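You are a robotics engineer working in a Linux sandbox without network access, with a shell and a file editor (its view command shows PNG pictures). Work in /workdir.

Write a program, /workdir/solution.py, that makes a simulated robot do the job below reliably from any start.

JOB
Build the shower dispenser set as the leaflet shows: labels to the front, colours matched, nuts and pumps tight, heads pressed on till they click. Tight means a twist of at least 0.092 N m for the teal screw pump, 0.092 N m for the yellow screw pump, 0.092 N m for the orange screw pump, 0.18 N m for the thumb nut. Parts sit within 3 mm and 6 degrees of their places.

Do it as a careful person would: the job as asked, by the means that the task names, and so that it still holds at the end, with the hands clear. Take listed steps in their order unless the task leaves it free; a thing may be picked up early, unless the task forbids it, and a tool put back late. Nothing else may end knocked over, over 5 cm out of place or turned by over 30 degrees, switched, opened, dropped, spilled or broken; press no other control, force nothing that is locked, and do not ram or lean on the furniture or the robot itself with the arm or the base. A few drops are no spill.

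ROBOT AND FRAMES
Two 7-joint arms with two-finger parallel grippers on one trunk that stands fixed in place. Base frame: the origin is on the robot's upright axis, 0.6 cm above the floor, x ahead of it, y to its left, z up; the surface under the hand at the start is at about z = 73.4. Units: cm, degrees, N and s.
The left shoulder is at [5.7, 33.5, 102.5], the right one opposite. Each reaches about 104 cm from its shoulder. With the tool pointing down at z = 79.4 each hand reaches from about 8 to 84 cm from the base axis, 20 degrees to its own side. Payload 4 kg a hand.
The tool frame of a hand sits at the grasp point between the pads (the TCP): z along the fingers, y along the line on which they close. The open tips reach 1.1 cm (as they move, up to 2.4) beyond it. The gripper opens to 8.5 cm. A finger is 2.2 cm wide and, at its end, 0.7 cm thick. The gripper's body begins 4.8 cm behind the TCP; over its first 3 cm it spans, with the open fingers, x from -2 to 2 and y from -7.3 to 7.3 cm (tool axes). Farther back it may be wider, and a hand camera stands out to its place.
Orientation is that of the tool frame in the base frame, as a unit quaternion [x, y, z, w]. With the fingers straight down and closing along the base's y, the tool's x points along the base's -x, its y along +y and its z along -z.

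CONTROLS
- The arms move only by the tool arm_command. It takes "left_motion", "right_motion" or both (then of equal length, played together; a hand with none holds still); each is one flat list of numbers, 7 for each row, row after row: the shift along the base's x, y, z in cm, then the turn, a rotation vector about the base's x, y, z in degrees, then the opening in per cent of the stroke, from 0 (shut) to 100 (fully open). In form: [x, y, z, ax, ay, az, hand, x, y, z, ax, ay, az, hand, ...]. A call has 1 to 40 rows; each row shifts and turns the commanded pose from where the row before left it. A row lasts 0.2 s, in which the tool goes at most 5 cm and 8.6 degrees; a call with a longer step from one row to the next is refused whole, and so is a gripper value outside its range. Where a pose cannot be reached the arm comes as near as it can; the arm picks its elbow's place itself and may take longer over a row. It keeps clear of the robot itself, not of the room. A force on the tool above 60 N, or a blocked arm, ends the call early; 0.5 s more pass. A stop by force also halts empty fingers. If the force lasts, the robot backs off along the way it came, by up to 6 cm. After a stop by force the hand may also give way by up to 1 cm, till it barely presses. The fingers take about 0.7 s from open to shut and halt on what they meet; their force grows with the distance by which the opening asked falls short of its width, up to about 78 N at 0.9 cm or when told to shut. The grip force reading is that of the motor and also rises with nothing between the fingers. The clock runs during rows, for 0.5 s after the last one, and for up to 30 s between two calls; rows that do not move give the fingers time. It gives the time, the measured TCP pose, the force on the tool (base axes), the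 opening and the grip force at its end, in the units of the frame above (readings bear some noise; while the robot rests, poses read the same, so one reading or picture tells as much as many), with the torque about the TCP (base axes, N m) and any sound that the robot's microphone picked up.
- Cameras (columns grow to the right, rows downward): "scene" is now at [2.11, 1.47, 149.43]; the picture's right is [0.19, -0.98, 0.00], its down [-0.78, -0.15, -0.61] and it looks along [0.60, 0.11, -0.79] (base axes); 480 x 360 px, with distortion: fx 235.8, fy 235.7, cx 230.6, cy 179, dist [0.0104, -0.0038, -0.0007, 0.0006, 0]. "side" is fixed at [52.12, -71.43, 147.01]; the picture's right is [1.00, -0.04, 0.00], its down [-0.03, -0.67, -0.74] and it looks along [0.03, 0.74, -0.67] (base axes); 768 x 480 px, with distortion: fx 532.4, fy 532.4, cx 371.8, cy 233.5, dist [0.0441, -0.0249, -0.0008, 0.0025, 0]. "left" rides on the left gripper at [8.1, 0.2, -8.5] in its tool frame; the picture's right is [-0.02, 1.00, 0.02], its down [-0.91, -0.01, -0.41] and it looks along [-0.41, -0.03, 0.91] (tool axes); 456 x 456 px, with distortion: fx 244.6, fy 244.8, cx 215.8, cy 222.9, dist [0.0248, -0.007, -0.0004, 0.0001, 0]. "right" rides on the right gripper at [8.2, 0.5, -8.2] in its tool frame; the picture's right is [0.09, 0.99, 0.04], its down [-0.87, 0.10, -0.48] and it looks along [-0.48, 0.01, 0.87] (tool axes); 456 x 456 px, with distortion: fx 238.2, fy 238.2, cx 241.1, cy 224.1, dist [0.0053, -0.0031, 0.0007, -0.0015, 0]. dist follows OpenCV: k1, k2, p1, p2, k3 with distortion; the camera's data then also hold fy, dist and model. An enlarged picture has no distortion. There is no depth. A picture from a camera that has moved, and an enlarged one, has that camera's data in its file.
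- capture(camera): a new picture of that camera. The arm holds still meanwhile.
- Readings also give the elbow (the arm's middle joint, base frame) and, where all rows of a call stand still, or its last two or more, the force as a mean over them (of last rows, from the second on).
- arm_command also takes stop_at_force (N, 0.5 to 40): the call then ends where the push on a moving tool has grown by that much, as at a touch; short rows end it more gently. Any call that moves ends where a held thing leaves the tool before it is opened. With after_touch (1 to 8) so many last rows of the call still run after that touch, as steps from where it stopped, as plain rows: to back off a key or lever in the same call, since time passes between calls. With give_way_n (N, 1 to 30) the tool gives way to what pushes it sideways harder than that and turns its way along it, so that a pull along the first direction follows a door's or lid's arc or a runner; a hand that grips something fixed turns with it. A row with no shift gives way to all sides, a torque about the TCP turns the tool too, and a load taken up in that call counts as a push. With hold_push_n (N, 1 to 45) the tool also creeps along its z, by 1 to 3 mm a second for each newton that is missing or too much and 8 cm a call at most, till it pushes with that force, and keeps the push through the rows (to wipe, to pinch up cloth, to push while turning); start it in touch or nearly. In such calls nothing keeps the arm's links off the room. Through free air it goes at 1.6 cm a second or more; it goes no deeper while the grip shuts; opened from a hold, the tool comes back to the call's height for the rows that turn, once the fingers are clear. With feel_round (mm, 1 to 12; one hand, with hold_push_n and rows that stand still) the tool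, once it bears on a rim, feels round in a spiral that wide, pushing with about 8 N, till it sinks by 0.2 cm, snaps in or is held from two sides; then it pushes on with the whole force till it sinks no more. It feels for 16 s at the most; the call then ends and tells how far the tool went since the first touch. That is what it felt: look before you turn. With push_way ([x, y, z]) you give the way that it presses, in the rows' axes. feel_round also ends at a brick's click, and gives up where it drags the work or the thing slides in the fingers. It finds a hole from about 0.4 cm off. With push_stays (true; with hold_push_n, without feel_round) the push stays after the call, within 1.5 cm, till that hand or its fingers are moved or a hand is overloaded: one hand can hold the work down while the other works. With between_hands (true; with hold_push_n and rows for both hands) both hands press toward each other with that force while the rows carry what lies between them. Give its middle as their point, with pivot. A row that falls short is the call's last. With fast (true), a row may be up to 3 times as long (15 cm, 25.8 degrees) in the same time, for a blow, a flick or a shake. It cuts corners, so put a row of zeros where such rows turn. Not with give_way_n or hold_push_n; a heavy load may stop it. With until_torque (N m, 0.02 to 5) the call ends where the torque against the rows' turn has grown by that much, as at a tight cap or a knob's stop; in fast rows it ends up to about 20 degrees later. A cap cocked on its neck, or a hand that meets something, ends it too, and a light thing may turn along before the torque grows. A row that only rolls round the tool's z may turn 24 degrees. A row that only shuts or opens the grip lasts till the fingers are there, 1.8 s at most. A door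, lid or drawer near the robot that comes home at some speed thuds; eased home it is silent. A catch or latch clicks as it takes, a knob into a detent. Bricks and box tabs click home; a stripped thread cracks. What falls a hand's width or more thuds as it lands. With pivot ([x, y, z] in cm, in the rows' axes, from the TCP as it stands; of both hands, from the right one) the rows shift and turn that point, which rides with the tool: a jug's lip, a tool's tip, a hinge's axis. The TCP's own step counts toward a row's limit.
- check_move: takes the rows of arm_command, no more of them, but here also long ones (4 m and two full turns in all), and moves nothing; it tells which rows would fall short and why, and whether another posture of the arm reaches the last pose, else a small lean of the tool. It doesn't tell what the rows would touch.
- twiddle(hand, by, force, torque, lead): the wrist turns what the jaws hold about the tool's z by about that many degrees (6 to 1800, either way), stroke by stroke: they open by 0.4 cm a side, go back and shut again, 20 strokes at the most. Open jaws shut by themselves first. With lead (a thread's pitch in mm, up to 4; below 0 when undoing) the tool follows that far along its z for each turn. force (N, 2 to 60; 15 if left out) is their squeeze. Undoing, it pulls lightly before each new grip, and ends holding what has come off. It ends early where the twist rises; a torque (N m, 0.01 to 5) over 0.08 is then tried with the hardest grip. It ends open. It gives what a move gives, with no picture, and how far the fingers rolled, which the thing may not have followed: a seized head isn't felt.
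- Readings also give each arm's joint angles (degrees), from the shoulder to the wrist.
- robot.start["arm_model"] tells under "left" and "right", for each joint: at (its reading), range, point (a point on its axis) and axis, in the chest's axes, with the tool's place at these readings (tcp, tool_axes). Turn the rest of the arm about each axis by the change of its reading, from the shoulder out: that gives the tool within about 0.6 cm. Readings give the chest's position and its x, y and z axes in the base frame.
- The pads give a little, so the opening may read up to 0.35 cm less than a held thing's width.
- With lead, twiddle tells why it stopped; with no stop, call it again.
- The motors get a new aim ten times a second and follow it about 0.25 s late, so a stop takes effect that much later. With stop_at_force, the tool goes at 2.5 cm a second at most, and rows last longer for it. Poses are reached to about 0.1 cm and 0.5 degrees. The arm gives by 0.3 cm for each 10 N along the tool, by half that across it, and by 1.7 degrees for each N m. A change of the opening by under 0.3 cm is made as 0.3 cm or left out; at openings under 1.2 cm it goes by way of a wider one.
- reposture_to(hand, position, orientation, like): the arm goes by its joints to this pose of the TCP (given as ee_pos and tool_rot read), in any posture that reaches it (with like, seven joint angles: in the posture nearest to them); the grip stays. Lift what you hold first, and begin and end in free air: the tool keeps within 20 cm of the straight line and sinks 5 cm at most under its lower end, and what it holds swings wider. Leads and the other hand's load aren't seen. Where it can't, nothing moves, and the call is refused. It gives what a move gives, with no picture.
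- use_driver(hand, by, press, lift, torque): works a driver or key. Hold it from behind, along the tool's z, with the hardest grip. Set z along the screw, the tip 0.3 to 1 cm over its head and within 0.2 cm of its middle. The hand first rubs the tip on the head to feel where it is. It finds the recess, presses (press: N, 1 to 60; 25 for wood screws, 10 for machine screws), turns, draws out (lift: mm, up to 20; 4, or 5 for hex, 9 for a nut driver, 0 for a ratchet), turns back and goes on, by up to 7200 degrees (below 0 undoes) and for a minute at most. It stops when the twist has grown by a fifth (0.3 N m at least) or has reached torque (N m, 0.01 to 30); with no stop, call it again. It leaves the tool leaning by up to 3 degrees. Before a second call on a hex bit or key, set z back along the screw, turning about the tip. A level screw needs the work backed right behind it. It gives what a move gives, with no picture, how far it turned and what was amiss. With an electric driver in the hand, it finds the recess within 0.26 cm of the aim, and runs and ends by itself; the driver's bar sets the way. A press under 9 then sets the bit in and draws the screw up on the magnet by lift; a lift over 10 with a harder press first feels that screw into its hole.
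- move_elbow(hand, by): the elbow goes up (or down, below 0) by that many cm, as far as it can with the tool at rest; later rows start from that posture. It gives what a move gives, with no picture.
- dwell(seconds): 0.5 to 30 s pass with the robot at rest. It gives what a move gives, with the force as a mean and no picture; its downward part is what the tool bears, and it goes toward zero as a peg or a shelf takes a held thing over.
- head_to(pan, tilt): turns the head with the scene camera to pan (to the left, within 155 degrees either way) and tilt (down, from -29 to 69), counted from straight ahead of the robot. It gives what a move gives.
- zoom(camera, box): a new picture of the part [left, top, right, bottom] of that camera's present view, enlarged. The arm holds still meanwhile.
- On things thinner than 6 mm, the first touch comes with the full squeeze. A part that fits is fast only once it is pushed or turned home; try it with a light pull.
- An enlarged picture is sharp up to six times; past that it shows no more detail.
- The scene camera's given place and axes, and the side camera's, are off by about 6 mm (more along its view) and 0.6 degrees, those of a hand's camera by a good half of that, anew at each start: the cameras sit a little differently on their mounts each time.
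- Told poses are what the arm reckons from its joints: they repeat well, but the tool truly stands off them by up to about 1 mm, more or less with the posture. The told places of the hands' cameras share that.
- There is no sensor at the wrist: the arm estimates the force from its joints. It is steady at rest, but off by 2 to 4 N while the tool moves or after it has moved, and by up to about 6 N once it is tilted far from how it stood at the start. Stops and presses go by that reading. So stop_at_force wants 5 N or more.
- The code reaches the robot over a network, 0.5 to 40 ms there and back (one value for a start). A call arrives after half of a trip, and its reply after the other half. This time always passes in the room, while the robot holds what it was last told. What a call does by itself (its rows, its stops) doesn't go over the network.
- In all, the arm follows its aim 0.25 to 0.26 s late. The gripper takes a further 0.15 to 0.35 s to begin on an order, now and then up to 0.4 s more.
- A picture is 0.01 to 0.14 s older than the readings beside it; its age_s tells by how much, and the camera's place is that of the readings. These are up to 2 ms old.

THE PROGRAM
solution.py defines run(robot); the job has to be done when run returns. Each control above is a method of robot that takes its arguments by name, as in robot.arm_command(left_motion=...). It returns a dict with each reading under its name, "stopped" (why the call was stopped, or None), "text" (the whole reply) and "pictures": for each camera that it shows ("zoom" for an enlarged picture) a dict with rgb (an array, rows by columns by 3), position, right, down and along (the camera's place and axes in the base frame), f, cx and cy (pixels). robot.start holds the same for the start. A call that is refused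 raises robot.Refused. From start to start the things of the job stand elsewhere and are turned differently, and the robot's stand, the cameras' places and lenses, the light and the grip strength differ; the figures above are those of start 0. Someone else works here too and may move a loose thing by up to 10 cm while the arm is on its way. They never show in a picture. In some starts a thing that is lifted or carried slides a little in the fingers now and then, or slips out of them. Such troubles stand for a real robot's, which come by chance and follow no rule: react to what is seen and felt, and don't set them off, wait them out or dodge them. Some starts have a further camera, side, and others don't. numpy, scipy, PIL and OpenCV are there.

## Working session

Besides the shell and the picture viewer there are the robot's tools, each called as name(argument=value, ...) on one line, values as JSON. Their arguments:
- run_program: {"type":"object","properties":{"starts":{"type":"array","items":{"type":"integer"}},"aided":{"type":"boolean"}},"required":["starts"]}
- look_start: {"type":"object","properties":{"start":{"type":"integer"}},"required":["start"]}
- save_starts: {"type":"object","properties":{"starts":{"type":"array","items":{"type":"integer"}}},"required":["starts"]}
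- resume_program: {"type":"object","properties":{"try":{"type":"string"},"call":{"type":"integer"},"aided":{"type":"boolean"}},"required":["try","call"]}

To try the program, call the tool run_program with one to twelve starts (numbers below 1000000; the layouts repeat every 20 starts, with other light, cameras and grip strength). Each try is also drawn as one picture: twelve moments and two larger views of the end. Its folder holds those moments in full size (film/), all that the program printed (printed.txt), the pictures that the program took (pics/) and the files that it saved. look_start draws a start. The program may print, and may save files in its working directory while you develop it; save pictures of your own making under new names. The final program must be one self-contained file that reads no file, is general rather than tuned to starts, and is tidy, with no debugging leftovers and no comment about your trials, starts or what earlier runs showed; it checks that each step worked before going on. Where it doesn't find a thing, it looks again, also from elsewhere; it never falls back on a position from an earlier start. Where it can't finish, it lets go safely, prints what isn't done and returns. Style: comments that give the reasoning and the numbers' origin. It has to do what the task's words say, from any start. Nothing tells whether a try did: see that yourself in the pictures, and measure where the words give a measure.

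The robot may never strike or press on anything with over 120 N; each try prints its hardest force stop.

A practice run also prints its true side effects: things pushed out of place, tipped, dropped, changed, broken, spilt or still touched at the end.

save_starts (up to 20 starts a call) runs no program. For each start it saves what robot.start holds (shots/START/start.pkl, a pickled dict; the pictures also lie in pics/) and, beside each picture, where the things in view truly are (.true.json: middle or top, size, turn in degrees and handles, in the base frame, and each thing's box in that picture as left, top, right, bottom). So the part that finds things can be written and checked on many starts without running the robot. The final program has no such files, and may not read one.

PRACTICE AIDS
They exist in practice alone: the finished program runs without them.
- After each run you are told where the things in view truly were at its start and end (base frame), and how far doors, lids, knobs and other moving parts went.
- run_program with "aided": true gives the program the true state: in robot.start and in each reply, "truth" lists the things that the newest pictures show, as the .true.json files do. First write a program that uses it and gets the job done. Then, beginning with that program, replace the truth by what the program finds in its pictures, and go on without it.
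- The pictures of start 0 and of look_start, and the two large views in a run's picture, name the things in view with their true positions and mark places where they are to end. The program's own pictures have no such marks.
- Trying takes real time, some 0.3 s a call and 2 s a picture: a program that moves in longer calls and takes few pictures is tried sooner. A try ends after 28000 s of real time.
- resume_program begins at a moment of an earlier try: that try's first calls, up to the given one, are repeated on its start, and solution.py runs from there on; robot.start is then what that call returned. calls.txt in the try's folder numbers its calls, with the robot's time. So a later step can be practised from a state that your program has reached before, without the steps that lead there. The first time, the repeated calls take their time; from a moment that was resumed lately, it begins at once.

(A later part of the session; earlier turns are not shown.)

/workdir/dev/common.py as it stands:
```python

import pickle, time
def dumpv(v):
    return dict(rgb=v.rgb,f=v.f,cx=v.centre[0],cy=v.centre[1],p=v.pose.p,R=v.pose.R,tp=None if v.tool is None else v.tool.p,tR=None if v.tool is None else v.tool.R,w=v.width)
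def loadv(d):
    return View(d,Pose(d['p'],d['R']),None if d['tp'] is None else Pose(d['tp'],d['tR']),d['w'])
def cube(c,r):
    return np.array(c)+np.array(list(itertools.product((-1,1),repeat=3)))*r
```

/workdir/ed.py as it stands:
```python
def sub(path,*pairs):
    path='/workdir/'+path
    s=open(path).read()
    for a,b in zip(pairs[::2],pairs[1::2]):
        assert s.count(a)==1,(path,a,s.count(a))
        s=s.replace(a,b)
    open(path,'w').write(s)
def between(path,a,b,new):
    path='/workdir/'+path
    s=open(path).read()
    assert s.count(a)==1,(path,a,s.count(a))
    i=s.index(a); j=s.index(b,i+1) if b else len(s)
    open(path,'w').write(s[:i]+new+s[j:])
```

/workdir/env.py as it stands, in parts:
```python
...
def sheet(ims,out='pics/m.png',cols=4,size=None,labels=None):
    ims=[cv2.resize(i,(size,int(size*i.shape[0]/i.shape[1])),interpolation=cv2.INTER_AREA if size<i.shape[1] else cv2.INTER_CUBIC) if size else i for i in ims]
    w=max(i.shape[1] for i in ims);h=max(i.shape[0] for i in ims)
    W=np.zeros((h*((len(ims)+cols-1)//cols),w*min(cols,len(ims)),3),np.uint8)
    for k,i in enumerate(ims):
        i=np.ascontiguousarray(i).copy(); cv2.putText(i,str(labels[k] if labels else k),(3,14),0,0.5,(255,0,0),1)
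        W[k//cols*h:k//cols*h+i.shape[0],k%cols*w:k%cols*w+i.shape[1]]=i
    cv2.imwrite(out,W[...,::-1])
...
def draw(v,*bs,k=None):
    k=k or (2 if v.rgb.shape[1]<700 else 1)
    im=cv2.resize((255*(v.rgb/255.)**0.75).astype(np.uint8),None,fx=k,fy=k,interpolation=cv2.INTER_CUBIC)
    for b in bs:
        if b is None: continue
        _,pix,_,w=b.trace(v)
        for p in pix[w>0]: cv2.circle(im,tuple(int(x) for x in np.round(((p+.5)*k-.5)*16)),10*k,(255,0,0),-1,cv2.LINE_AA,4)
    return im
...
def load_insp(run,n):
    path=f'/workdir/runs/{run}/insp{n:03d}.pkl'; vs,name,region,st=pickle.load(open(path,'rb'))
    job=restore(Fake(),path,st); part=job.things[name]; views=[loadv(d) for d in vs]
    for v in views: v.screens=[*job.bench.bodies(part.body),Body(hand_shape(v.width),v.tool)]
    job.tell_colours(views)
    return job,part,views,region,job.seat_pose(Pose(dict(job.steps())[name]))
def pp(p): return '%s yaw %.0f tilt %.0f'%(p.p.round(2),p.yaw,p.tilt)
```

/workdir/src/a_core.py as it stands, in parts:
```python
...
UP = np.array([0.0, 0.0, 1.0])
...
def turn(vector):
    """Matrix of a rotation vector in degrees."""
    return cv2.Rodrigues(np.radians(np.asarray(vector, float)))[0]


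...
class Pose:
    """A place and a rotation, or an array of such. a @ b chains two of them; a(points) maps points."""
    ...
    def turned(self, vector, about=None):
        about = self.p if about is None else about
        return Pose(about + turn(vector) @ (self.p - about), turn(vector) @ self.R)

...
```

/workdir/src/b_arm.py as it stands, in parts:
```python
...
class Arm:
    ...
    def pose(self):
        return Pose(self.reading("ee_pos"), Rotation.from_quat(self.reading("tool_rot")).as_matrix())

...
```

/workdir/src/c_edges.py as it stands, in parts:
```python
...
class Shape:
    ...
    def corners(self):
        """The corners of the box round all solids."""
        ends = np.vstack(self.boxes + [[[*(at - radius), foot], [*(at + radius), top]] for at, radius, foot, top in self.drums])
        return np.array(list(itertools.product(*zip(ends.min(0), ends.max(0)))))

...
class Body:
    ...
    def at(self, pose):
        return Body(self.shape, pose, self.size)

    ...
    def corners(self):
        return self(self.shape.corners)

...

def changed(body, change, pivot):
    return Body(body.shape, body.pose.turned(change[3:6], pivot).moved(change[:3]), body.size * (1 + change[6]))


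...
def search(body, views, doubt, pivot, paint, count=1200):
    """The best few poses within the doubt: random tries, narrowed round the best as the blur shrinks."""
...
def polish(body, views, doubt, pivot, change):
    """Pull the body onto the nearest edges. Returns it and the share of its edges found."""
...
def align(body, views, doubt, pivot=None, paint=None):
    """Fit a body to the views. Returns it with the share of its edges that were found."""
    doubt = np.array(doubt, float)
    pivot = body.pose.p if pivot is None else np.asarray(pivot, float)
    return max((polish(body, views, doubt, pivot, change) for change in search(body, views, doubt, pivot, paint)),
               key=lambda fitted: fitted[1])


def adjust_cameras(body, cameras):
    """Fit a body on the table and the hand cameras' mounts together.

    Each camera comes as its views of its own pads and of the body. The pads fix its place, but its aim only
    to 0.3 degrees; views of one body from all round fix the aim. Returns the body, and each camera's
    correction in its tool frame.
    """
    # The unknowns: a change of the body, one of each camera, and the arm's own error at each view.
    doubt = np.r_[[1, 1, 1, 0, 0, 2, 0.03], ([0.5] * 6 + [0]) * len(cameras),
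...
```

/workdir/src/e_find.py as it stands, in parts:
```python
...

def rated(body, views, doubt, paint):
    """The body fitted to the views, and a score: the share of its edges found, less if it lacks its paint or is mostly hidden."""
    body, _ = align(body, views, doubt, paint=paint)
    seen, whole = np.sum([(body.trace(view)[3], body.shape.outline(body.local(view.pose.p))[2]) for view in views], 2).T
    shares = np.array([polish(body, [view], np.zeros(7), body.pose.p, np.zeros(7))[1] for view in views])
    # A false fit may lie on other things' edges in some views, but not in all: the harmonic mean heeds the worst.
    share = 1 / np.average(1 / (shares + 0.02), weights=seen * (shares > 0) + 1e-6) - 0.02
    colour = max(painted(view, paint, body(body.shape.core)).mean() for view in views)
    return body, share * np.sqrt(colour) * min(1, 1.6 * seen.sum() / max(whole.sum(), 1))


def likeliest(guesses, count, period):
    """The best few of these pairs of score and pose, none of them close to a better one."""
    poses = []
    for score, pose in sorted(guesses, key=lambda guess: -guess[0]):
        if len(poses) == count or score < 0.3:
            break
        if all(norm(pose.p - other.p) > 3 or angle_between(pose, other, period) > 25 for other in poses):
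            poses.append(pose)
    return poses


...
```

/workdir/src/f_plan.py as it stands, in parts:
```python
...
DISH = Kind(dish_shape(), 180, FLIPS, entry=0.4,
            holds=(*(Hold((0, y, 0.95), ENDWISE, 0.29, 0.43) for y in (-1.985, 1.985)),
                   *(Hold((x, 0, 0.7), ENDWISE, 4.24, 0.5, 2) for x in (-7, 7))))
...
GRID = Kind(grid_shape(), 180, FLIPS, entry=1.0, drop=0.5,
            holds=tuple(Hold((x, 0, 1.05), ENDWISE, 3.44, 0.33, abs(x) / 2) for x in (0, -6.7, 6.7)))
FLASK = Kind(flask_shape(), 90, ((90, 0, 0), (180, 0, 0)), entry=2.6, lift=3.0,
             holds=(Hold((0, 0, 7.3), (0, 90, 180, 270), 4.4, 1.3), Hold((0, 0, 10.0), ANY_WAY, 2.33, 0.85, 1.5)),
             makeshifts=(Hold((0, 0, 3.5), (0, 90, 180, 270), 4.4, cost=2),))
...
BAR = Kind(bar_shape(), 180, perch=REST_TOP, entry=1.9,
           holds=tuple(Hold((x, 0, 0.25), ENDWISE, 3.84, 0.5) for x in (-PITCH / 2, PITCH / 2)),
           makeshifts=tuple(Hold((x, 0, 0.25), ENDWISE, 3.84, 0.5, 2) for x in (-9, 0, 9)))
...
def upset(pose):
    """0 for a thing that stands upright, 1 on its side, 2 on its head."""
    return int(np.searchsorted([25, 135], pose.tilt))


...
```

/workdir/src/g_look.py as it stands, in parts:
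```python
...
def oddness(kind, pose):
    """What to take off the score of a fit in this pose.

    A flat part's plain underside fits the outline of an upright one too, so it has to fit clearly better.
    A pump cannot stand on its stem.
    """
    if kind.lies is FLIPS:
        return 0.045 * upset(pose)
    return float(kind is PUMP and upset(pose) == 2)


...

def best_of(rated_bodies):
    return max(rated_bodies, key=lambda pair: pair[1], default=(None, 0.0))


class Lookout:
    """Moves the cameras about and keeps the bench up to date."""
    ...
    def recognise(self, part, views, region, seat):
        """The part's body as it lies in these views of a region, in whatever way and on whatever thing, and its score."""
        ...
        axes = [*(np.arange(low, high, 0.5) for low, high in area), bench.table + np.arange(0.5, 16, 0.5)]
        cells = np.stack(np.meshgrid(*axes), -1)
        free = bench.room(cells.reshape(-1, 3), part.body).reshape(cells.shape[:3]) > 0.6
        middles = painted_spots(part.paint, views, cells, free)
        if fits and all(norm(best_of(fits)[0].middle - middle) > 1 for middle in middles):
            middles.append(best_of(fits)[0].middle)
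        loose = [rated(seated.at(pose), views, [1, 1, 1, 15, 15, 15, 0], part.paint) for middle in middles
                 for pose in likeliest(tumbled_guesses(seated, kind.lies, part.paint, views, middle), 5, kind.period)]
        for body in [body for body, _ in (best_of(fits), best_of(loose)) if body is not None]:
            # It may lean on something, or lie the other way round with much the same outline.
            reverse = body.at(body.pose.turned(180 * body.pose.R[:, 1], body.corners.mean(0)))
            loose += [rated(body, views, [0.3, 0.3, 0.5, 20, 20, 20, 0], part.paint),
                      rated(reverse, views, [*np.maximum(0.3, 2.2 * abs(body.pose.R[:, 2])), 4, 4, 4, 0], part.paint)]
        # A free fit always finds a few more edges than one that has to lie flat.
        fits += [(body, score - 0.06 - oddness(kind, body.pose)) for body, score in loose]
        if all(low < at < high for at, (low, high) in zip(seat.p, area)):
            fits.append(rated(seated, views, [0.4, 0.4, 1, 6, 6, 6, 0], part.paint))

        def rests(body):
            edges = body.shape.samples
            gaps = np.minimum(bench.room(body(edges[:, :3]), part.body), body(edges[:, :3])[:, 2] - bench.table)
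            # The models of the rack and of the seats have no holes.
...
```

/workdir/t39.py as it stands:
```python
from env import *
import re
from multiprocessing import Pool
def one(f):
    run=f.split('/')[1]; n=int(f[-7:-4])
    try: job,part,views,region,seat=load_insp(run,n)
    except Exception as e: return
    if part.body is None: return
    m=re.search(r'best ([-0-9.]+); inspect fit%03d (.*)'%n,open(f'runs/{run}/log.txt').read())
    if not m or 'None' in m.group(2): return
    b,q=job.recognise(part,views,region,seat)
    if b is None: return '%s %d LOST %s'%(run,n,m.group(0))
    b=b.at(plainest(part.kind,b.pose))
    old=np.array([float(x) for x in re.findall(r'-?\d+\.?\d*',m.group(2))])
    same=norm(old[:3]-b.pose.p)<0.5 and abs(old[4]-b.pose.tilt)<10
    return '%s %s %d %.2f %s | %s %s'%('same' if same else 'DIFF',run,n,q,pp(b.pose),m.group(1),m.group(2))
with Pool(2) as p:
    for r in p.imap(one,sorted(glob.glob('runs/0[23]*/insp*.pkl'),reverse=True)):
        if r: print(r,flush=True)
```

View /workdir/pics/m.png

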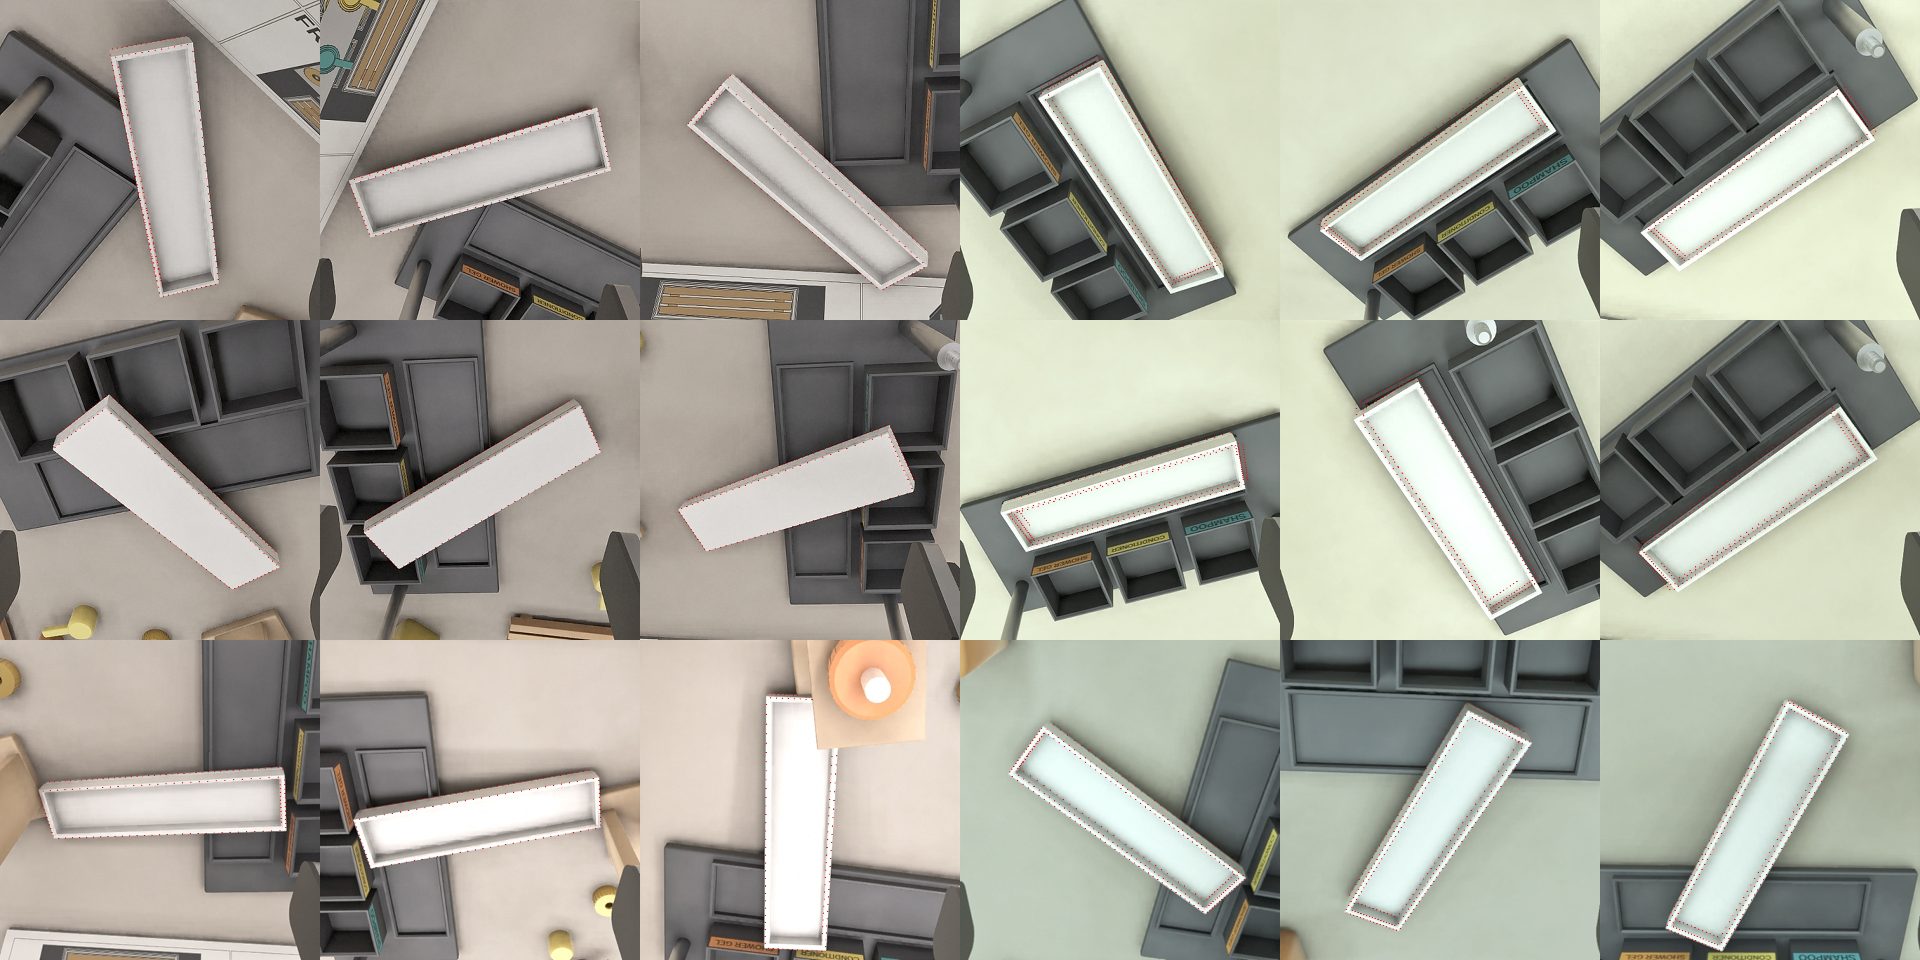

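```bash
cd /workdir && pkill -f t39.py; cat > t40.py <<'E'
from env import *
from multiprocessing import Pool
def one(a):
    run,n,true=a
    job,part,views,region,seat=load_insp(run,n)
    b,q=job.recognise(part,views,region,seat); s='%s %d true %d: %.2f tilt %.0f |'%(run,n,true,q,b.pose.tilt)
    for _ in range(3):
        r=b.at(b.pose.turned(180*b.pose.R[:,1],b.corners.mean(0)))
        b,q=rated(r,views,[.2,.2,.2,2,2,2,0],part.paint); s+=' tilt %.0f %.2f'%(b.pose.tilt,q)
    return s
with Pool(2) as p:
    for r in p.imap(one,[('034_start161',12,0),('034_start161',23,2),('034_start161',32,0),('034_start161',41,0),('034_start161',3,2),('033_start165',9,0),('033_start165',14,0),('033_start172',9,0),('033_start161',14,2),('033_start161',19,2),('033_start161',34,2),('017_start1',81,0),('017_start1',43,0),('021_start2',9,0)]): print(r,flush=True)
E
OMP_NUM_THREADS=1 python t40.py
```

```text
034_start161 12 true 0: 0.39 tilt 167 | tilt 14 0.74 tilt 165 0.60 tilt 14 0.74
034_start161 23 true 2: 0.66 tilt 166 | tilt 14 0.49 tilt 166 0.81 tilt 14 0.49
034_start161 32 true 0: 0.55 tilt 173 | tilt 7 0.69 tilt 173 0.70 tilt 7 0.69
034_start161 41 true 0: 0.66 tilt 0 | tilt 177 0.72 tilt 0 0.77 tilt 177 0.72
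034_start161 3 true 2: 0.47 tilt 173 | tilt 8 0.49 tilt 173 0.61 tilt 8 0.49
033_start165 9 true 0: 0.62 tilt 174 | tilt 7 0.79 tilt 174 0.77 tilt 7 0.79
033_start165 14 true 0: 0.40 tilt 165 | tilt 13 0.53 tilt 165 0.55 tilt 13 0.53
033_start172 9 true 0: 0.70 tilt 6 | tilt 174 0.74 tilt 6 0.76 tilt 174 0.74
033_start161 14 true 2: 0.65 tilt 168 | tilt 13 0.47 tilt 168 0.80 tilt 13 0.47
033_start161 19 true 2: 0.53 tilt 180 | tilt 0 0.48 tilt 179 0.58 tilt 0 0.48
033_start161 34 true 2: 0.53 tilt 180 | tilt 0 0.50 tilt 179 0.59 tilt 0 0.50
017_start1 81 true 0: 0.65 tilt 0 | tilt 177 0.71 tilt 0 0.66 tilt 177 0.71
017_start1 43 true 0: 0.64 tilt 0 | tilt 178 0.69 tilt 1 0.65 tilt 178 0.70
021_start2 9 true 0: 0.59 tilt 0 | tilt 177 0.52 tilt 0 0.59 tilt 177 0.52
```

```bash
cd /workdir && cat > /tmp/e1.py <<'E'
from ed import *
between('src/g_look.py','        for body in [body for body, _ in (best_of(fits), best_of(loose))','        # A free fit always',
'''        loose += [rated(body, views, [0.3, 0.3, 0.5, 20, 20, 20, 0], part.paint)      # it may lean on something
                  for body, _ in (best_of(fits), best_of(loose)) if body is not None]
        if loose and kind in (DISH, GRID, FLASK):       # these have much the same outline either way up: try both
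            body, height = best_of(fits + loose)[0], max(high[2] for _, high in kind.shape.boxes)
            for _ in range(2):
                reverse = body.at(body.pose @ Pose(body.size * height * UP, turn((0, 180, 0))))
                body, score = rated(reverse, views, [0.2, 0.2, 0.2, 2, 2, 2, 0], part.paint)
                loose.append((body, score))
''')
sub('src/g_look.py','return 0.045 * upset(pose)','return 0.04 * upset(pose)')
E
PYTHONPATH=. python /tmp/e1.py; sed -n '/def recognise/,/def rests/p' src/g_look.py | tail -22; sed -i 's/range(3):/range(0):/; s/(.021_start2.,9,0)/("033_start172",56,1),("033_start172",65,2)/' t40.py; OMP_NUM_THREADS=1 python t40.py
```

```text
        axes = [*(np.arange(low, high, 0.5) for low, high in area), bench.table + np.arange(0.5, 16, 0.5)]
        cells = np.stack(np.meshgrid(*axes), -1)
        free = bench.room(cells.reshape(-1, 3), part.body).reshape(cells.shape[:3]) > 0.6
        middles = painted_spots(part.paint, views, cells, free)
        if fits and all(norm(best_of(fits)[0].middle - middle) > 1 for middle in middles):
            middles.append(best_of(fits)[0].middle)
        loose = [rated(seated.at(pose), views, [1, 1, 1, 15, 15, 15, 0], part.paint) for middle in middles
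                 for pose in likeliest(tumbled_guesses(seated, kind.lies, part.paint, views, middle), 5, kind.period)]
        loose += [rated(body, views, [0.3, 0.3, 0.5, 20, 20, 20, 0], part.paint)      # it may lean on something
                  for body, _ in (best_of(fits), best_of(loose)) if body is not None]
        if loose and kind in (DISH, GRID, FLASK):       # these have much the same outline either way up: try both
            body, height = best_of(fits + loose)[0], max(high[2] for _, high in kind.shape.boxes)
            for _ in range(2):
                reverse = body.at(body.pose @ Pose(body.size * height * UP, turn((0, 180, 0))))
                body, score = rated(reverse, views, [0.2, 0.2, 0.2, 2, 2, 2, 0], part.paint)
                loose.append((body, score))
        # A free fit always finds a few more edges than one that has to lie flat.
        fits += [(body, score - 0.06 - oddness(kind, body.pose)) for body, score in loose]
        if all(low < at < high for at, (low, high) in zip(seat.p, area)):
            fits.append(rated(seated, views, [0.4, 0.4, 1, 6, 6, 6, 0], part.paint))

        def rests(body):
034_start161 12 true 0: 0.40 tilt 158 |
034_start161 23 true 2: 0.67 tilt 166 |
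034_start161 32 true 0: 0.63 tilt 7 |
034_start161 41 true 0: 0.71 tilt 0 |
034_start161 3 true 2: 0.48 tilt 173 |
033_start165 9 true 0: 0.50 tilt 164 |
033_start165 14 true 0: 0.47 tilt 13 |
033_start172 9 true 0: 0.70 tilt 6 |
033_start161 14 true 2: 0.66 tilt 168 |
033_start161 19 true 2: 0.54 tilt 180 |
033_start161 34 true 2: 0.54 tilt 180 |
017_start1 81 true 0: 0.65 tilt 0 |
017_start1 43 true 0: 0.64 tilt 0 |
033_start172 56 true 1: 0.54 tilt 90 |
033_start172 65 true 2: 0.56 tilt 180 |
```

```bash
cd /workdir && cat > /tmp/e1.py <<'E'
from ed import *
sub('src/g_look.py','''            for _ in range(2):
                reverse =''','''            for degrees in (8, 8, 3, 3):
                reverse =''','[0.2, 0.2, 0.2, 2, 2, 2, 0]','[0.3, 0.3, 0.3, degrees, degrees, 2, 0]')
E
PYTHONPATH=. python /tmp/e1.py;  OMP_NUM_THREADS=1 python t40.py
```

```text
034_start161 12 true 0: 0.40 tilt 158 |
034_start161 23 true 2: 0.67 tilt 166 |
034_start161 32 true 0: 0.63 tilt 7 |
034_start161 41 true 0: 0.66 tilt 0 |
034_start161 3 true 2: 0.48 tilt 173 |
033_start165 9 true 0: 0.49 tilt 164 |
033_start165 14 true 0: 0.72 tilt 7 |
033_start172 9 true 0: 0.70 tilt 6 |
033_start161 14 true 2: 0.66 tilt 168 |
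033_start161 19 true 2: 0.54 tilt 180 |
033_start161 34 true 2: 0.54 tilt 180 |
017_start1 81 true 0: 0.65 tilt 0 |
017_start1 43 true 0: 0.64 tilt 0 |
033_start172 56 true 1: 0.54 tilt 90 |
033_start172 65 true 2: 0.56 tilt 180 |
```

```bash
cd /workdir && cat > t41.py <<'E'
from env import *
import env
_r=env.rated
def r(body,views,doubt,paint):
    b,q=_r(body,views,doubt,paint); print('  ',np.round(doubt,1),pp(body.pose),'->',pp(b.pose),'%.2f'%q); return b,q
env.rated=r
ims=[]
for run,n in (('034_start161',12),('033_start165',9)):
    job,part,views,region,seat=load_insp(run,n)
    b,q=job.recognise(part,views,region,seat); print(run,q)
    ims+=[draw(v,b) for v in views]
sheet(ims,cols=3,size=600)
E
python t41.py | cut -c1-190
```

```text
   [ 1.3  1.3  0.2  0.   0.  12.   0. ] [61.67 -0.3  73.2 ] yaw 52 tilt 0 -> [61.2   0.02 73.47] yaw 53 tilt 0 0.33
   [ 1.3  1.3  0.2  0.   0.  12.   0. ] [63.55  2.53 73.2 ] yaw 52 tilt 0 -> [61.94  1.04 73.36] yaw 53 tilt 0 0.25
   [ 1.3  1.3  0.2  0.   0.  12.   0. ] [58.84 -3.12 73.2 ] yaw 52 tilt 0 -> [59.86 -1.53 73.06] yaw 52 tilt 0 0.21
   [ 1.3  1.3  0.2  0.   0.  12.   0. ] [65.44  5.36 73.2 ] yaw 52 tilt 0 -> [64.14  3.56 72.86] yaw 52 tilt 0 0.21
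   [ 1.3  1.3  0.2  0.   0.  12.   0. ] [61.67 -0.3  73.2 ] yaw 26 tilt 0 -> [61.84 -0.   73.27] yaw 41 tilt 0 0.15
   [ 1.3  1.3  0.2  0.   0.  12.   0. ] [72.09  5.65 82.23] yaw -176 tilt 80 -> [72.23  5.39 82.  ] yaw -177 tilt 80 0.13
   [ 1.3  1.3  0.2  0.   0.  12.   0. ] [72.22  5.45 82.23] yaw -135 tilt 80 -> [72.42  5.72 82.36] yaw -143 tilt 80 0.03
   [ 1.3  1.3  0.2  0.   0.  12.   0. ] [72.09  2.29 82.23] yaw 174 tilt 80 -> [72.32  3.98 82.02] yaw -177 tilt 80 0.11
   [ 1.3  1.3  0.2  0.   0.  12.   0. ] [68.1   7.55 82.23] yaw -125 tilt 80 -> [67.75  7.   82.29] yaw -139 tilt 80 0.05
   [ 1.3  1.3  0.2  0.   0.  12.   0. ] [68.89  6.29 82.23] yaw 174 tilt 80 -> [67.9   5.16 82.13] yaw -174 tilt 80 0.05
   [ 1.3  1.3  0.2  0.   0.  12.   0. ] [72.09  5.59 82.23] yaw 0 tilt 80 -> [72.25  5.39 81.95] yaw 3 tilt 80 0.12
   [ 1.3  1.3  0.2  0.   0.  12.   0. ] [72.09  2.39 82.23] yaw 0 tilt 80 -> [72.31  3.99 82.02] yaw 3 tilt 80 0.12
   [ 1.3  1.3  0.2  0.   0.  12.   0. ] [72.26  5.4  82.23] yaw 41 tilt 80 -> [72.11  5.52 82.08] yaw 41 tilt 80 0.03
   [ 1.3  1.3  0.2  0.   0.  12.   0. ] [68.14  7.52 82.23] yaw 51 tilt 80 -> [66.99  5.92 82.26] yaw 39 tilt 80 0.04
   [ 1.3  1.3  0.2  0.   0.  12.   0. ] [68.87  6.58 82.23] yaw -13 tilt 80 -> [67.82  4.97 82.15] yaw 0 tilt 80 0.04
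   [ 1.3  1.3  0.2  0.   0.  12.   0. ] [60.73 -0.3  74.67] yaw -128 tilt 180 -> [61.31 -0.   74.6 ] yaw -128 tilt 180 0.36
   [ 1.3  1.3  0.2  0.   0.  12.   0. ] [58.84 -3.12 74.67] yaw -128 tilt 180 -> [60.26 -1.32 74.53] yaw -128 tilt 180 0.25
   [ 1.3  1.3  0.2  0.   0.  12.   0. ] [63.55  1.59 74.67] yaw -128 tilt 180 -> [61.73  0.54 74.61] yaw -128 tilt 180 0.30
   [ 1.3  1.3  0.2  0.   0.  12.   0. ] [65.44  4.42 74.67] yaw -128 tilt 180 -> [63.95  3.34 74.55] yaw -128 tilt 180 0.15
   [ 1.3  1.3  0.2  0.   0.  12.   0. ] [60.73 -0.3  74.67] yaw -154 tilt 180 -> [61.62 -0.12 74.99] yaw -138 tilt 180 0.18
   [ 1  1  1 15 15 15  0] [61.78 -0.03 75.41] yaw 51 tilt 156 -> [61.45 -0.24 75.43] yaw 51 tilt 158 0.55
   [ 1  1  1 15 15 15  0] [61.47  0.19 73.6 ] yaw 48 tilt 0 -> [61.15  0.24 73.29] yaw 51 tilt 7 0.45
   [ 1  1  1 15 15 15  0] [60.94  0.58 73.86] yaw 51 tilt 44 -> [61.04  0.28 73.55] yaw 51 tilt 24 0.42
   [ 1  1  1 15 15 15  0] [60.81  0.13 75.23] yaw -122 tilt 136 -> [61.13 -0.   75.1 ] yaw -127 tilt 152 0.34
   [ 1  1  1 15 15 15  0] [62.27 -0.18 74.89] yaw -119 tilt 111 -> [61.15 -0.43 74.  ] yaw -129 tilt 127 0.50
   [ 1  1  1 15 15 15  0] [61.13 -0.68 75.47] yaw 51 tilt 156 -> [61.51 -0.22 74.7 ] yaw 52 tilt 142 0.57
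   [ 1  1  1 15 15 15  0] [60.82 -0.45 73.66] yaw 48 tilt 0 -> [61.15  0.22 73.3 ] yaw 51 tilt 6 0.45
   [ 1  1  1 15 15 15  0] [60.29 -0.06 73.92] yaw 51 tilt 44 -> [61.03  0.27 73.56] yaw 52 tilt 24 0.42
   [ 1  1  1 15 15 15  0] [61.33 -0.58 74.94] yaw -136 tilt 160 -> [61.01  0.12 75.79] yaw -128 tilt 158 0.54
   [ 1  1  1 15 15 15  0] [62.75  0.05 76.6 ] yaw -119 tilt 111 -> [62.7  -0.68 77.86] yaw -128 tilt 116 0.20
   [ 0.3  0.3  0.5 20.  20.  20.   0. ] [61.2   0.02 73.47] yaw 53 tilt 0 -> [61.04  0.27 73.56] yaw 51 tilt 24 0.41
   [ 0.3  0.3  0.5 20.  20.  20.   0. ] [61.51 -0.22 74.7 ] yaw 52 tilt 142 -> [61.44 -0.25 75.43] yaw 52 tilt 158 0.55
   [0.3 0.3 0.3 8.  8.  2.  0. ] [60.91  0.35 73.65] yaw -128 tilt 38 -> [60.93  0.35 73.63] yaw -128 tilt 35 0.30
   [0.3 0.3 0.3 8.  8.  2.  0. ] [61.47 -0.19 74.73] yaw 52 tilt 145 -> [61.51 -0.22 74.7 ] yaw 52 tilt 142 0.57
   [0.3 0.3 0.3 3.  3.  2.  0. ] [60.91  0.35 73.65] yaw -128 tilt 38 -> [60.98  0.31 73.48] yaw -129 tilt 34 0.30
   [0.3 0.3 0.3 3.  3.  2.  0. ] [61.52 -0.21 74.59] yaw 51 tilt 146 -> [61.51 -0.22 74.7 ] yaw 52 tilt 142 0.57
034_start161 0.39790588838739327
   [ 1.3  1.3  0.2  0.   0.  12.   0. ] [61.96  9.33 75.18] yaw 129 tilt 0 -> [62.21  9.38 74.76] yaw 125 tilt 0 0.45
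   [ 1.3  1.3  0.2  0.   0.  12.   0. ] [63.71  6.7  75.18] yaw 120 tilt 0 -> [62.96  8.3  74.76] yaw 125 tilt 0 0.35
   [ 1.3  1.3  0.2  0.   0.  12.   0. ] [60.21 11.96 75.18] yaw 120 tilt 0 -> [61.6  10.25 74.76] yaw 125 tilt 0 0.33
   [ 1.3  1.3  0.2  0.   0.  12.   0. ] [65.47  4.08 75.18] yaw 120 tilt 0 -> [64.64  5.86 74.78] yaw 125 tilt 0 0.28
   [ 1.3  1.3  0.2  0.   0.  12.   0. ] [62.84 10.21 75.18] yaw 103 tilt 0 -> [62.37  9.01 75.41] yaw 119 tilt 0 0.29
   [ 1.3  1.3  0.2  0.   0.  12.   0. ] [59.8  18.9  82.65] yaw -140 tilt 80 -> [60.38 17.37 82.73] yaw -125 tilt 80 0.04
   [ 1.3  1.3  0.2  0.   0.  12.   0. ] [68.76  5.01 82.65] yaw -162 tilt 80 -> [68.09  5.78 82.63] yaw -176 tilt 80 0.01
   [ 1.3  1.3  0.2  0.   0.  12.   0. ] [52.41 11.08 83.57] yaw 33 tilt 80 -> [52.79 10.92 83.53] yaw 30 tilt 80 0.03
   [ 1.3  1.3  0.2  0.   0.  12.   0. ] [60.88 15.42 82.65] yaw -129 tilt 80 -> [61.63 14.95 82.58] yaw -117 tilt 80 0.02
   [ 1.3  1.3  0.2  0.   0.  12.   0. ] [66.01  3.08 83.57] yaw 33 tilt 80 -> [65.57  3.37 83.62] yaw 34 tilt 80 0.04
   [ 1.3  1.3  0.2  0.   0.  12.   0. ] [60.26 18.82 82.65] yaw 33 tilt 80 -> [61.01 17.05 82.79] yaw 48 tilt 80 0.07
   [ 1.3  1.3  0.2  0.   0.  12.   0. ] [69.14  5.07 82.65] yaw 22 tilt 80 -> [69.14  5.66 82.66] yaw 11 tilt 80 0.03
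   [ 1.3  1.3  0.2  0.   0.  12.   0. ] [52.37 11.13 83.57] yaw -151 tilt 80 -> [52.97 10.68 83.27] yaw -145 tilt 80 0.02
   [ 1.3  1.3  0.2  0.   0.  12.   0. ] [65.86 10.42 82.65] yaw 33 tilt 80 -> [65.37 11.31 82.85] yaw 33 tilt 80 0.02
   [ 1.3  1.3  0.2  0.   0.  12.   0. ] [63.06 14.42 82.65] yaw 33 tilt 80 -> [63.63 13.77 82.66] yaw 34 tilt 80 0.02
   [ 1.3  1.3  0.2  0.   0.  12.   0. ] [61.96  9.33 76.55] yaw -51 tilt 180 -> [62.18  8.95 76.69] yaw -55 tilt 180 0.41
   [ 1.3  1.3  0.2  0.   0.  12.   0. ] [60.21 11.96 76.55] yaw -51 tilt 180 -> [61.77 10.18 76.59] yaw -55 tilt 180 0.29
   [ 1.3  1.3  0.2  0.   0.  12.   0. ] [63.71  6.7  76.55] yaw -60 tilt 180 -> [63.01  8.34 76.51] yaw -55 tilt 180 0.31
   [ 1.3  1.3  0.2  0.   0.  12.   0. ] [65.47  4.08 76.55] yaw -60 tilt 180 -> [64.62  5.85 76.21] yaw -55 tilt 180 0.25
   [ 1.3  1.3  0.2  0.   0.  12.   0. ] [58.46 14.58 76.55] yaw -60 tilt 180 -> [59.99 12.74 76.57] yaw -55 tilt 180 0.28
   [ 1  1  1 15 15 15  0] [62.73  8.84 76.15] yaw -60 tilt 180 -> [62.1   8.89 76.5 ] yaw -55 tilt 164 0.63
   [ 1  1  1 15 15 15  0] [62.73  8.84 74.38] yaw 120 tilt 0 -> [62.49  9.18 74.8 ] yaw 125 tilt 14 0.48
   [ 1  1  1 15 15 15  0] [61.97  9.35 75.18] yaw 123 tilt 42 -> [62.78  9.38 74.53] yaw 125 tilt 26 0.39
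   [ 1  1  1 15 15 15  0] [62.76  8.19 77.42] yaw 117 tilt 148 -> [62.28  8.62 76.5 ] yaw 125 tilt 164 0.61
   [ 1  1  1 15 15 15  0] [63.24  9.52 78.6 ] yaw 126 tilt 113 -> [63.92  9.92 78.74] yaw 125 tilt 121 0.34
   [ 1  1  1 15 15 15  0] [62.31  8.45 76.15] yaw 120 tilt 180 -> [62.1   8.89 76.5 ] yaw 125 tilt 164 0.63
   [ 1  1  1 15 15 15  0] [60.78  8.68 73.49] yaw -55 tilt 63 -> [61.05  8.56 73.76] yaw -55 tilt 53 0.18
   [ 1  1  1 15 15 15  0] [62.31  8.45 74.38] yaw -60 tilt 0 -> [62.49  9.18 74.8 ] yaw -55 tilt 14 0.48
   [ 1  1  1 15 15 15  0] [62.76  8.82 74.61] yaw 123 tilt 42 -> [62.79  9.38 74.53] yaw 125 tilt 26 0.39
   [ 1  1  1 15 15 15  0] [62.2   8.43 76.04] yaw 117 tilt 148 -> [62.28  8.62 76.5 ] yaw 125 tilt 164 0.61
   [ 0.3  0.3  0.5 20.  20.  20.   0. ] [62.21  9.38 74.76] yaw 125 tilt 0 -> [62.49  9.18 74.8 ] yaw 125 tilt 14 0.48
   [ 0.3  0.3  0.5 20.  20.  20.   0. ] [62.1   8.89 76.5 ] yaw -55 tilt 164 -> [62.1   8.89 76.5 ] yaw -55 tilt 164 0.63
   [0.3 0.3 0.3 8.  8.  2.  0. ] [62.38  9.09 75.31] yaw 125 tilt 16 -> [62.49  9.18 74.81] yaw 125 tilt 14 0.48
   [0.3 0.3 0.3 8.  8.  2.  0. ] [62.23  9.01 76.01] yaw -55 tilt 166 -> [62.1   8.89 76.5 ] yaw -55 tilt 164 0.63
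   [0.3 0.3 0.3 3.  3.  2.  0. ] [62.38  9.09 75.31] yaw 125 tilt 16 -> [62.61  9.3  75.18] yaw 124 tilt 18 0.45
   [0.3 0.3 0.3 3.  3.  2.  0. ] [62.31  9.06 76.36] yaw -56 tilt 162 -> [62.1   8.89 76.5 ] yaw -55 tilt 164 0.63
   [0.4 0.4 1.  6.  6.  6.  0. ] [61.63  8.6  75.25] yaw 123 tilt 0 -> [61.73  9.03 75.79] yaw 125 tilt 5 0.38
033_start165 0.48795406111314193
```

View /workdir/pics/m.png

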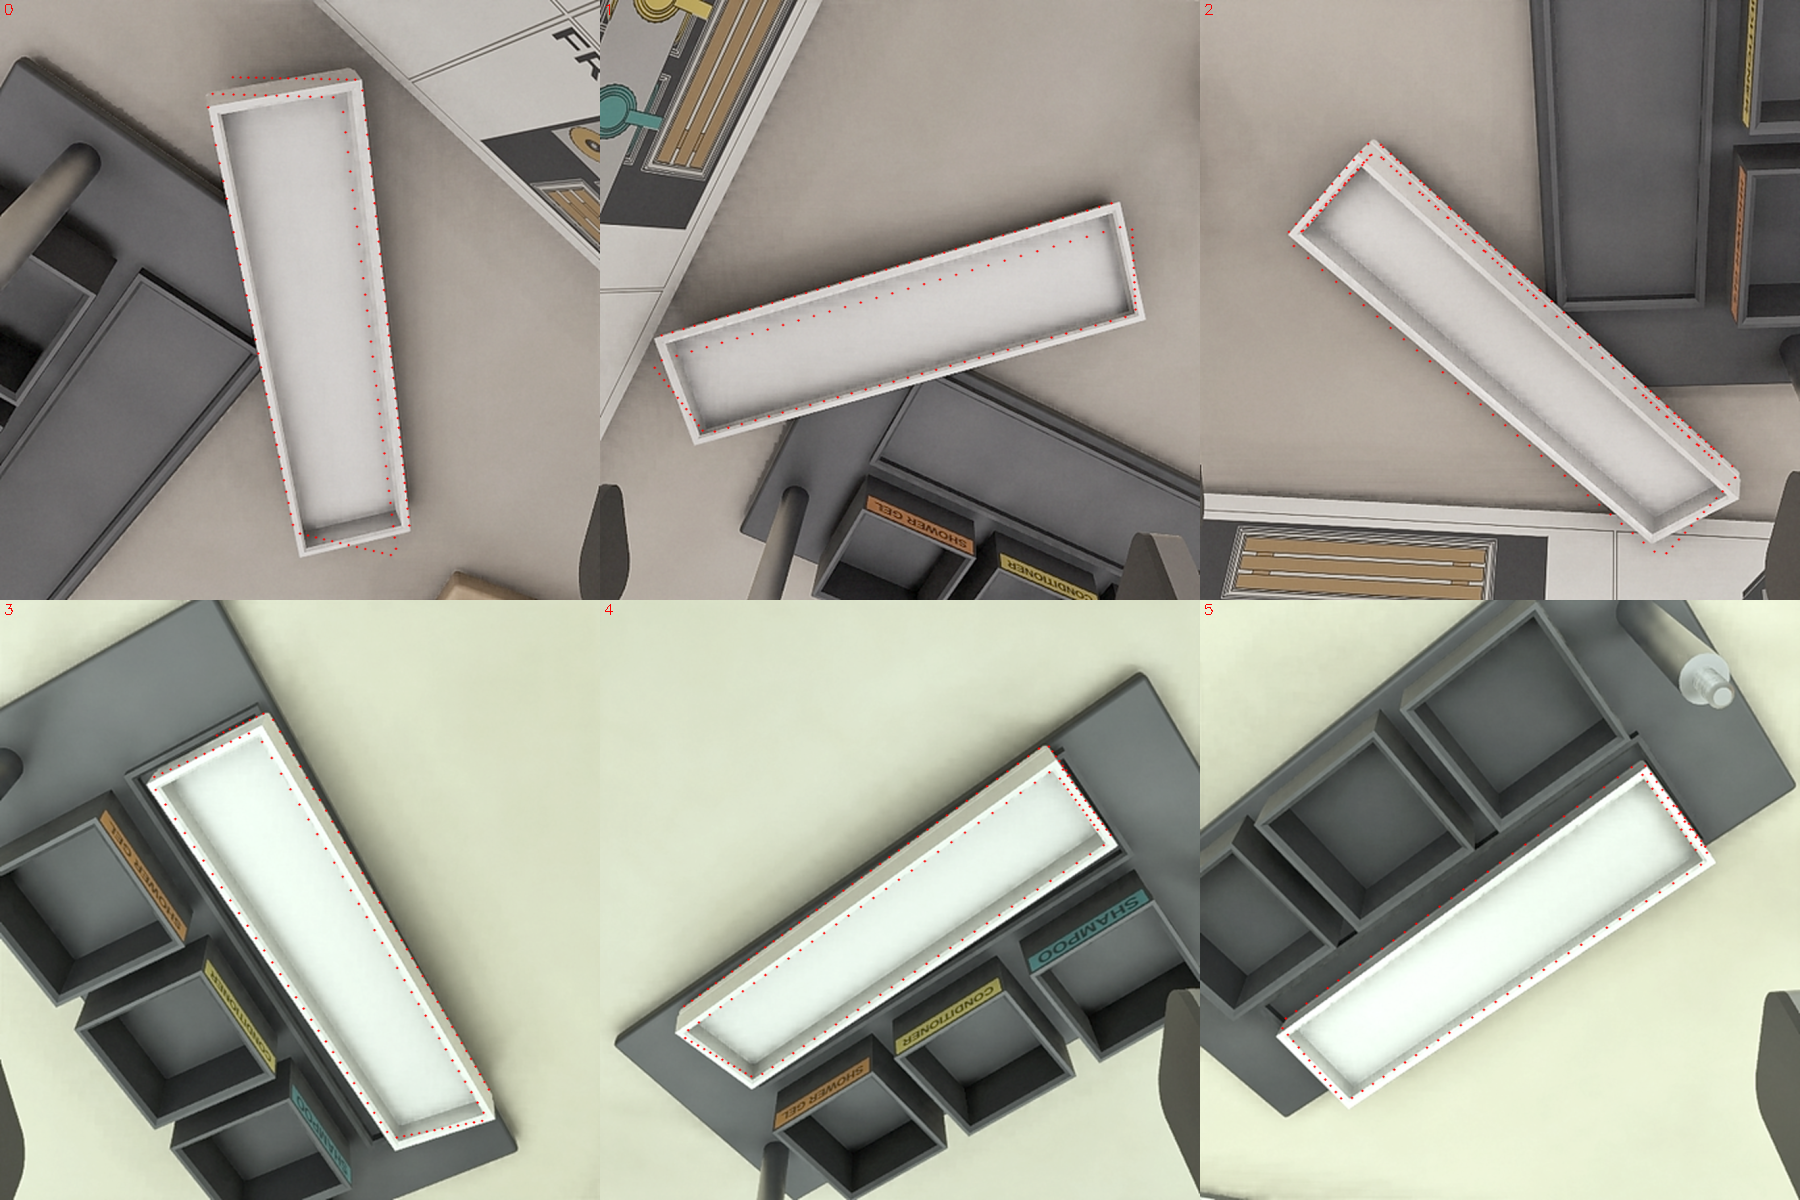

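```bash
cd /workdir && cat > /tmp/e1.py <<'E'
from ed import *
sub('src/c_edges.py','''def adjust_cameras(body, cameras):''','''def shaken(body, views):
    """A fit may lock onto the wrong ones of several parallel edges. Nudge it about, and keep whatever finds more edges."""
    random, best = np.random.default_rng(0), (body, 0.0)
    half = np.ptp(body.shape.corners, axis=0) / 2
    degrees_per_cm = np.degrees(1 / np.sqrt(half @ half - half ** 2))       # of a corner's way, about each of its axes
    for k in range(150):
        body = best[0]
        shift, swing = random.normal(0, 0.35 * bool(k), (2, 3)) * (random.random((2, 3)) < 0.5)
        change = np.r_[body.pose.R @ shift, body.pose.R @ (swing * degrees_per_cm), 0]
        best = best_of([best, polish(body, views, np.array([1, 1, 1, 20, 20, 20, 0]), body.middle, change)])
    return best[0]


def adjust_cameras(body, cameras):''',
'''    return max((polish(body, views, doubt, pivot, change) for change in search(body, views, doubt, pivot, paint)),
               key=lambda fitted: fitted[1])
''','''    return best_of(polish(body, views, doubt, pivot, change) for change in search(body, views, doubt, pivot, paint))
''',
'''def changed(body, change, pivot):''','''def best_of(fits):
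    """Of pairs of a body and its score, the best."""
    return max(fits, key=lambda fit: fit[1], default=(None, 0.0))


def changed(body, change, pivot):''')
sub('src/g_look.py','''def best_of(rated_bodies):
    return max(rated_bodies, key=lambda pair: pair[1], default=(None, 0.0))


''','')
sub('src/e_find.py','''def rated(body, views, doubt, paint):
    """The body fitted to the views, and a score: the share of its edges found, less if it lacks its paint or is mostly hidden."""
    body, _ = align(body, views, doubt, paint=paint)
    seen,''','''def scored(body, views, paint):
    """The body and its score: the share of its edges found, less if it lacks its paint or is mostly hidden."""
    seen,''','''def likeliest(''','''def rated(body, views, doubt, paint):
    """The body fitted to the views, and its score."""
    return scored(align(body, views, doubt, paint=paint)[0], views, paint)


def likeliest(''')
between('src/g_look.py','        if loose and kind in (DISH','        # A free fit always',
'''        if loose and kind in (DISH, GRID, FLASK, BAR):      # these have much the same outline either way up: try both
            body, height = best_of(fits + loose)[0], max(high[2] for _, high in kind.shape.boxes)
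            for _ in range(4):
                body = shaken(body.at(body.pose @ Pose(body.size * height * UP, turn((0, 180, 0)))), views)
                loose.append(scored(body, views, part.paint))
''')
E
PYTHONPATH=. python /tmp/e1.py; sed -i 's/("033_start172",56,1)/("024_start110",154,9),("024_start110",122,9),("024_start110",87,9),("033_start172",56,1)/' t40.py; time OMP_NUM_THREADS=1 python t40.py
```

```text
034_start161 12 true 0: 0.68 tilt 14 |
034_start161 23 true 2: 0.67 tilt 166 |
034_start161 32 true 0: 0.63 tilt 7 |
034_start161 41 true 0: 0.71 tilt 0 |
034_start161 3 true 2: 0.48 tilt 173 |
033_start165 9 true 0: 0.73 tilt 7 |
033_start165 14 true 0: 0.72 tilt 7 |
033_start172 9 true 0: 0.70 tilt 6 |
033_start161 14 true 2: 0.66 tilt 168 |
033_start161 19 true 2: 0.54 tilt 180 |
033_start161 34 true 2: 0.54 tilt 180 |
017_start1 81 true 0: 0.65 tilt 0 |
017_start1 43 true 0: 0.64 tilt 0 |
024_start110 154 true 9: 0.49 tilt 119 |
024_start110 122 true 9: 0.46 tilt 121 |
024_start110 87 true 9: 0.49 tilt 116 |
033_start172 56 true 1: 0.54 tilt 90 |
033_start172 65 true 2: 0.56 tilt 180 |
real	5m5.636s
user	9m58.589s
sys	0m2.200s
```

```bash
cd /workdir && ./mk && python - <<'E'
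import ast,re,collections
s=open('solution.py').read(); t=ast.parse(s)
words=collections.Counter(re.findall(r'[A-Za-z_][A-Za-z_0-9]*',re.sub(r'#.*|"""[\s\S]*?"""','',s)))
names=set()
for n in ast.walk(t):
    if isinstance(n,(ast.FunctionDef,ast.ClassDef)): names.add(n.name)
    if isinstance(n,ast.Name) and isinstance(n.ctx,ast.Store): names.add(n.id)
    if isinstance(n,ast.Attribute) and isinstance(n.ctx,ast.Store): names.add(n.attr)
    if isinstance(n,ast.arg): names.add(n.arg)
print('unused',[n for n in names if words[n]<2])
for f in ast.walk(t):
    if isinstance(f,ast.FunctionDef):
        st={n.id for n in ast.walk(f) if isinstance(n,ast.Name) and isinstance(n.ctx,ast.Store)}|{a.arg for a in f.args.args}
        ld={n.id for n in ast.walk(f) if isinstance(n,ast.Name) and isinstance(n.ctx,ast.Load)}
        if st-ld-{'_','self'}: print(f.name,st-ld-{'_'})
L=[len(l) for l in s.split('\n')]
print([(k,sum(x>k for x in L)) for k in (100,110,120,125,130,135,140)])
print('nodoc',[f.name for f in ast.walk(t) if isinstance(f,(ast.FunctionDef,ast.ClassDef)) and not ast.get_docstring(f) and f.end_lineno-f.lineno>4])
E
python -m pyflakes --version; python -m black --version; python -m pycodestyle --version
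```

```text
unused ['__getitem__', '__missing__', '__matmul__']
[(100, 272), (110, 158), (120, 62), (125, 29), (130, 8), (135, 2), (140, 0)]
nodoc ['dish_shape', 'grid_shape', 'bar_shape', 'flask_shape', 'nut_shape', 'pump_shape', 'head_shape', 'rack_shape', 'Thing', 'Grasp', 'Job', 'run', 'call', '__init__', 'can_reach', 'rows_through', '__init__', '_add', '__init__', '__init__', 'park_both', 'tell_colours', 'pick', 'set_down', 'insert', 'install', 'cramping_to_take', 'rests']
python3.13: No module named pyflakes
python3.13: No module named black
python3.13: No module named pycodestyle
```

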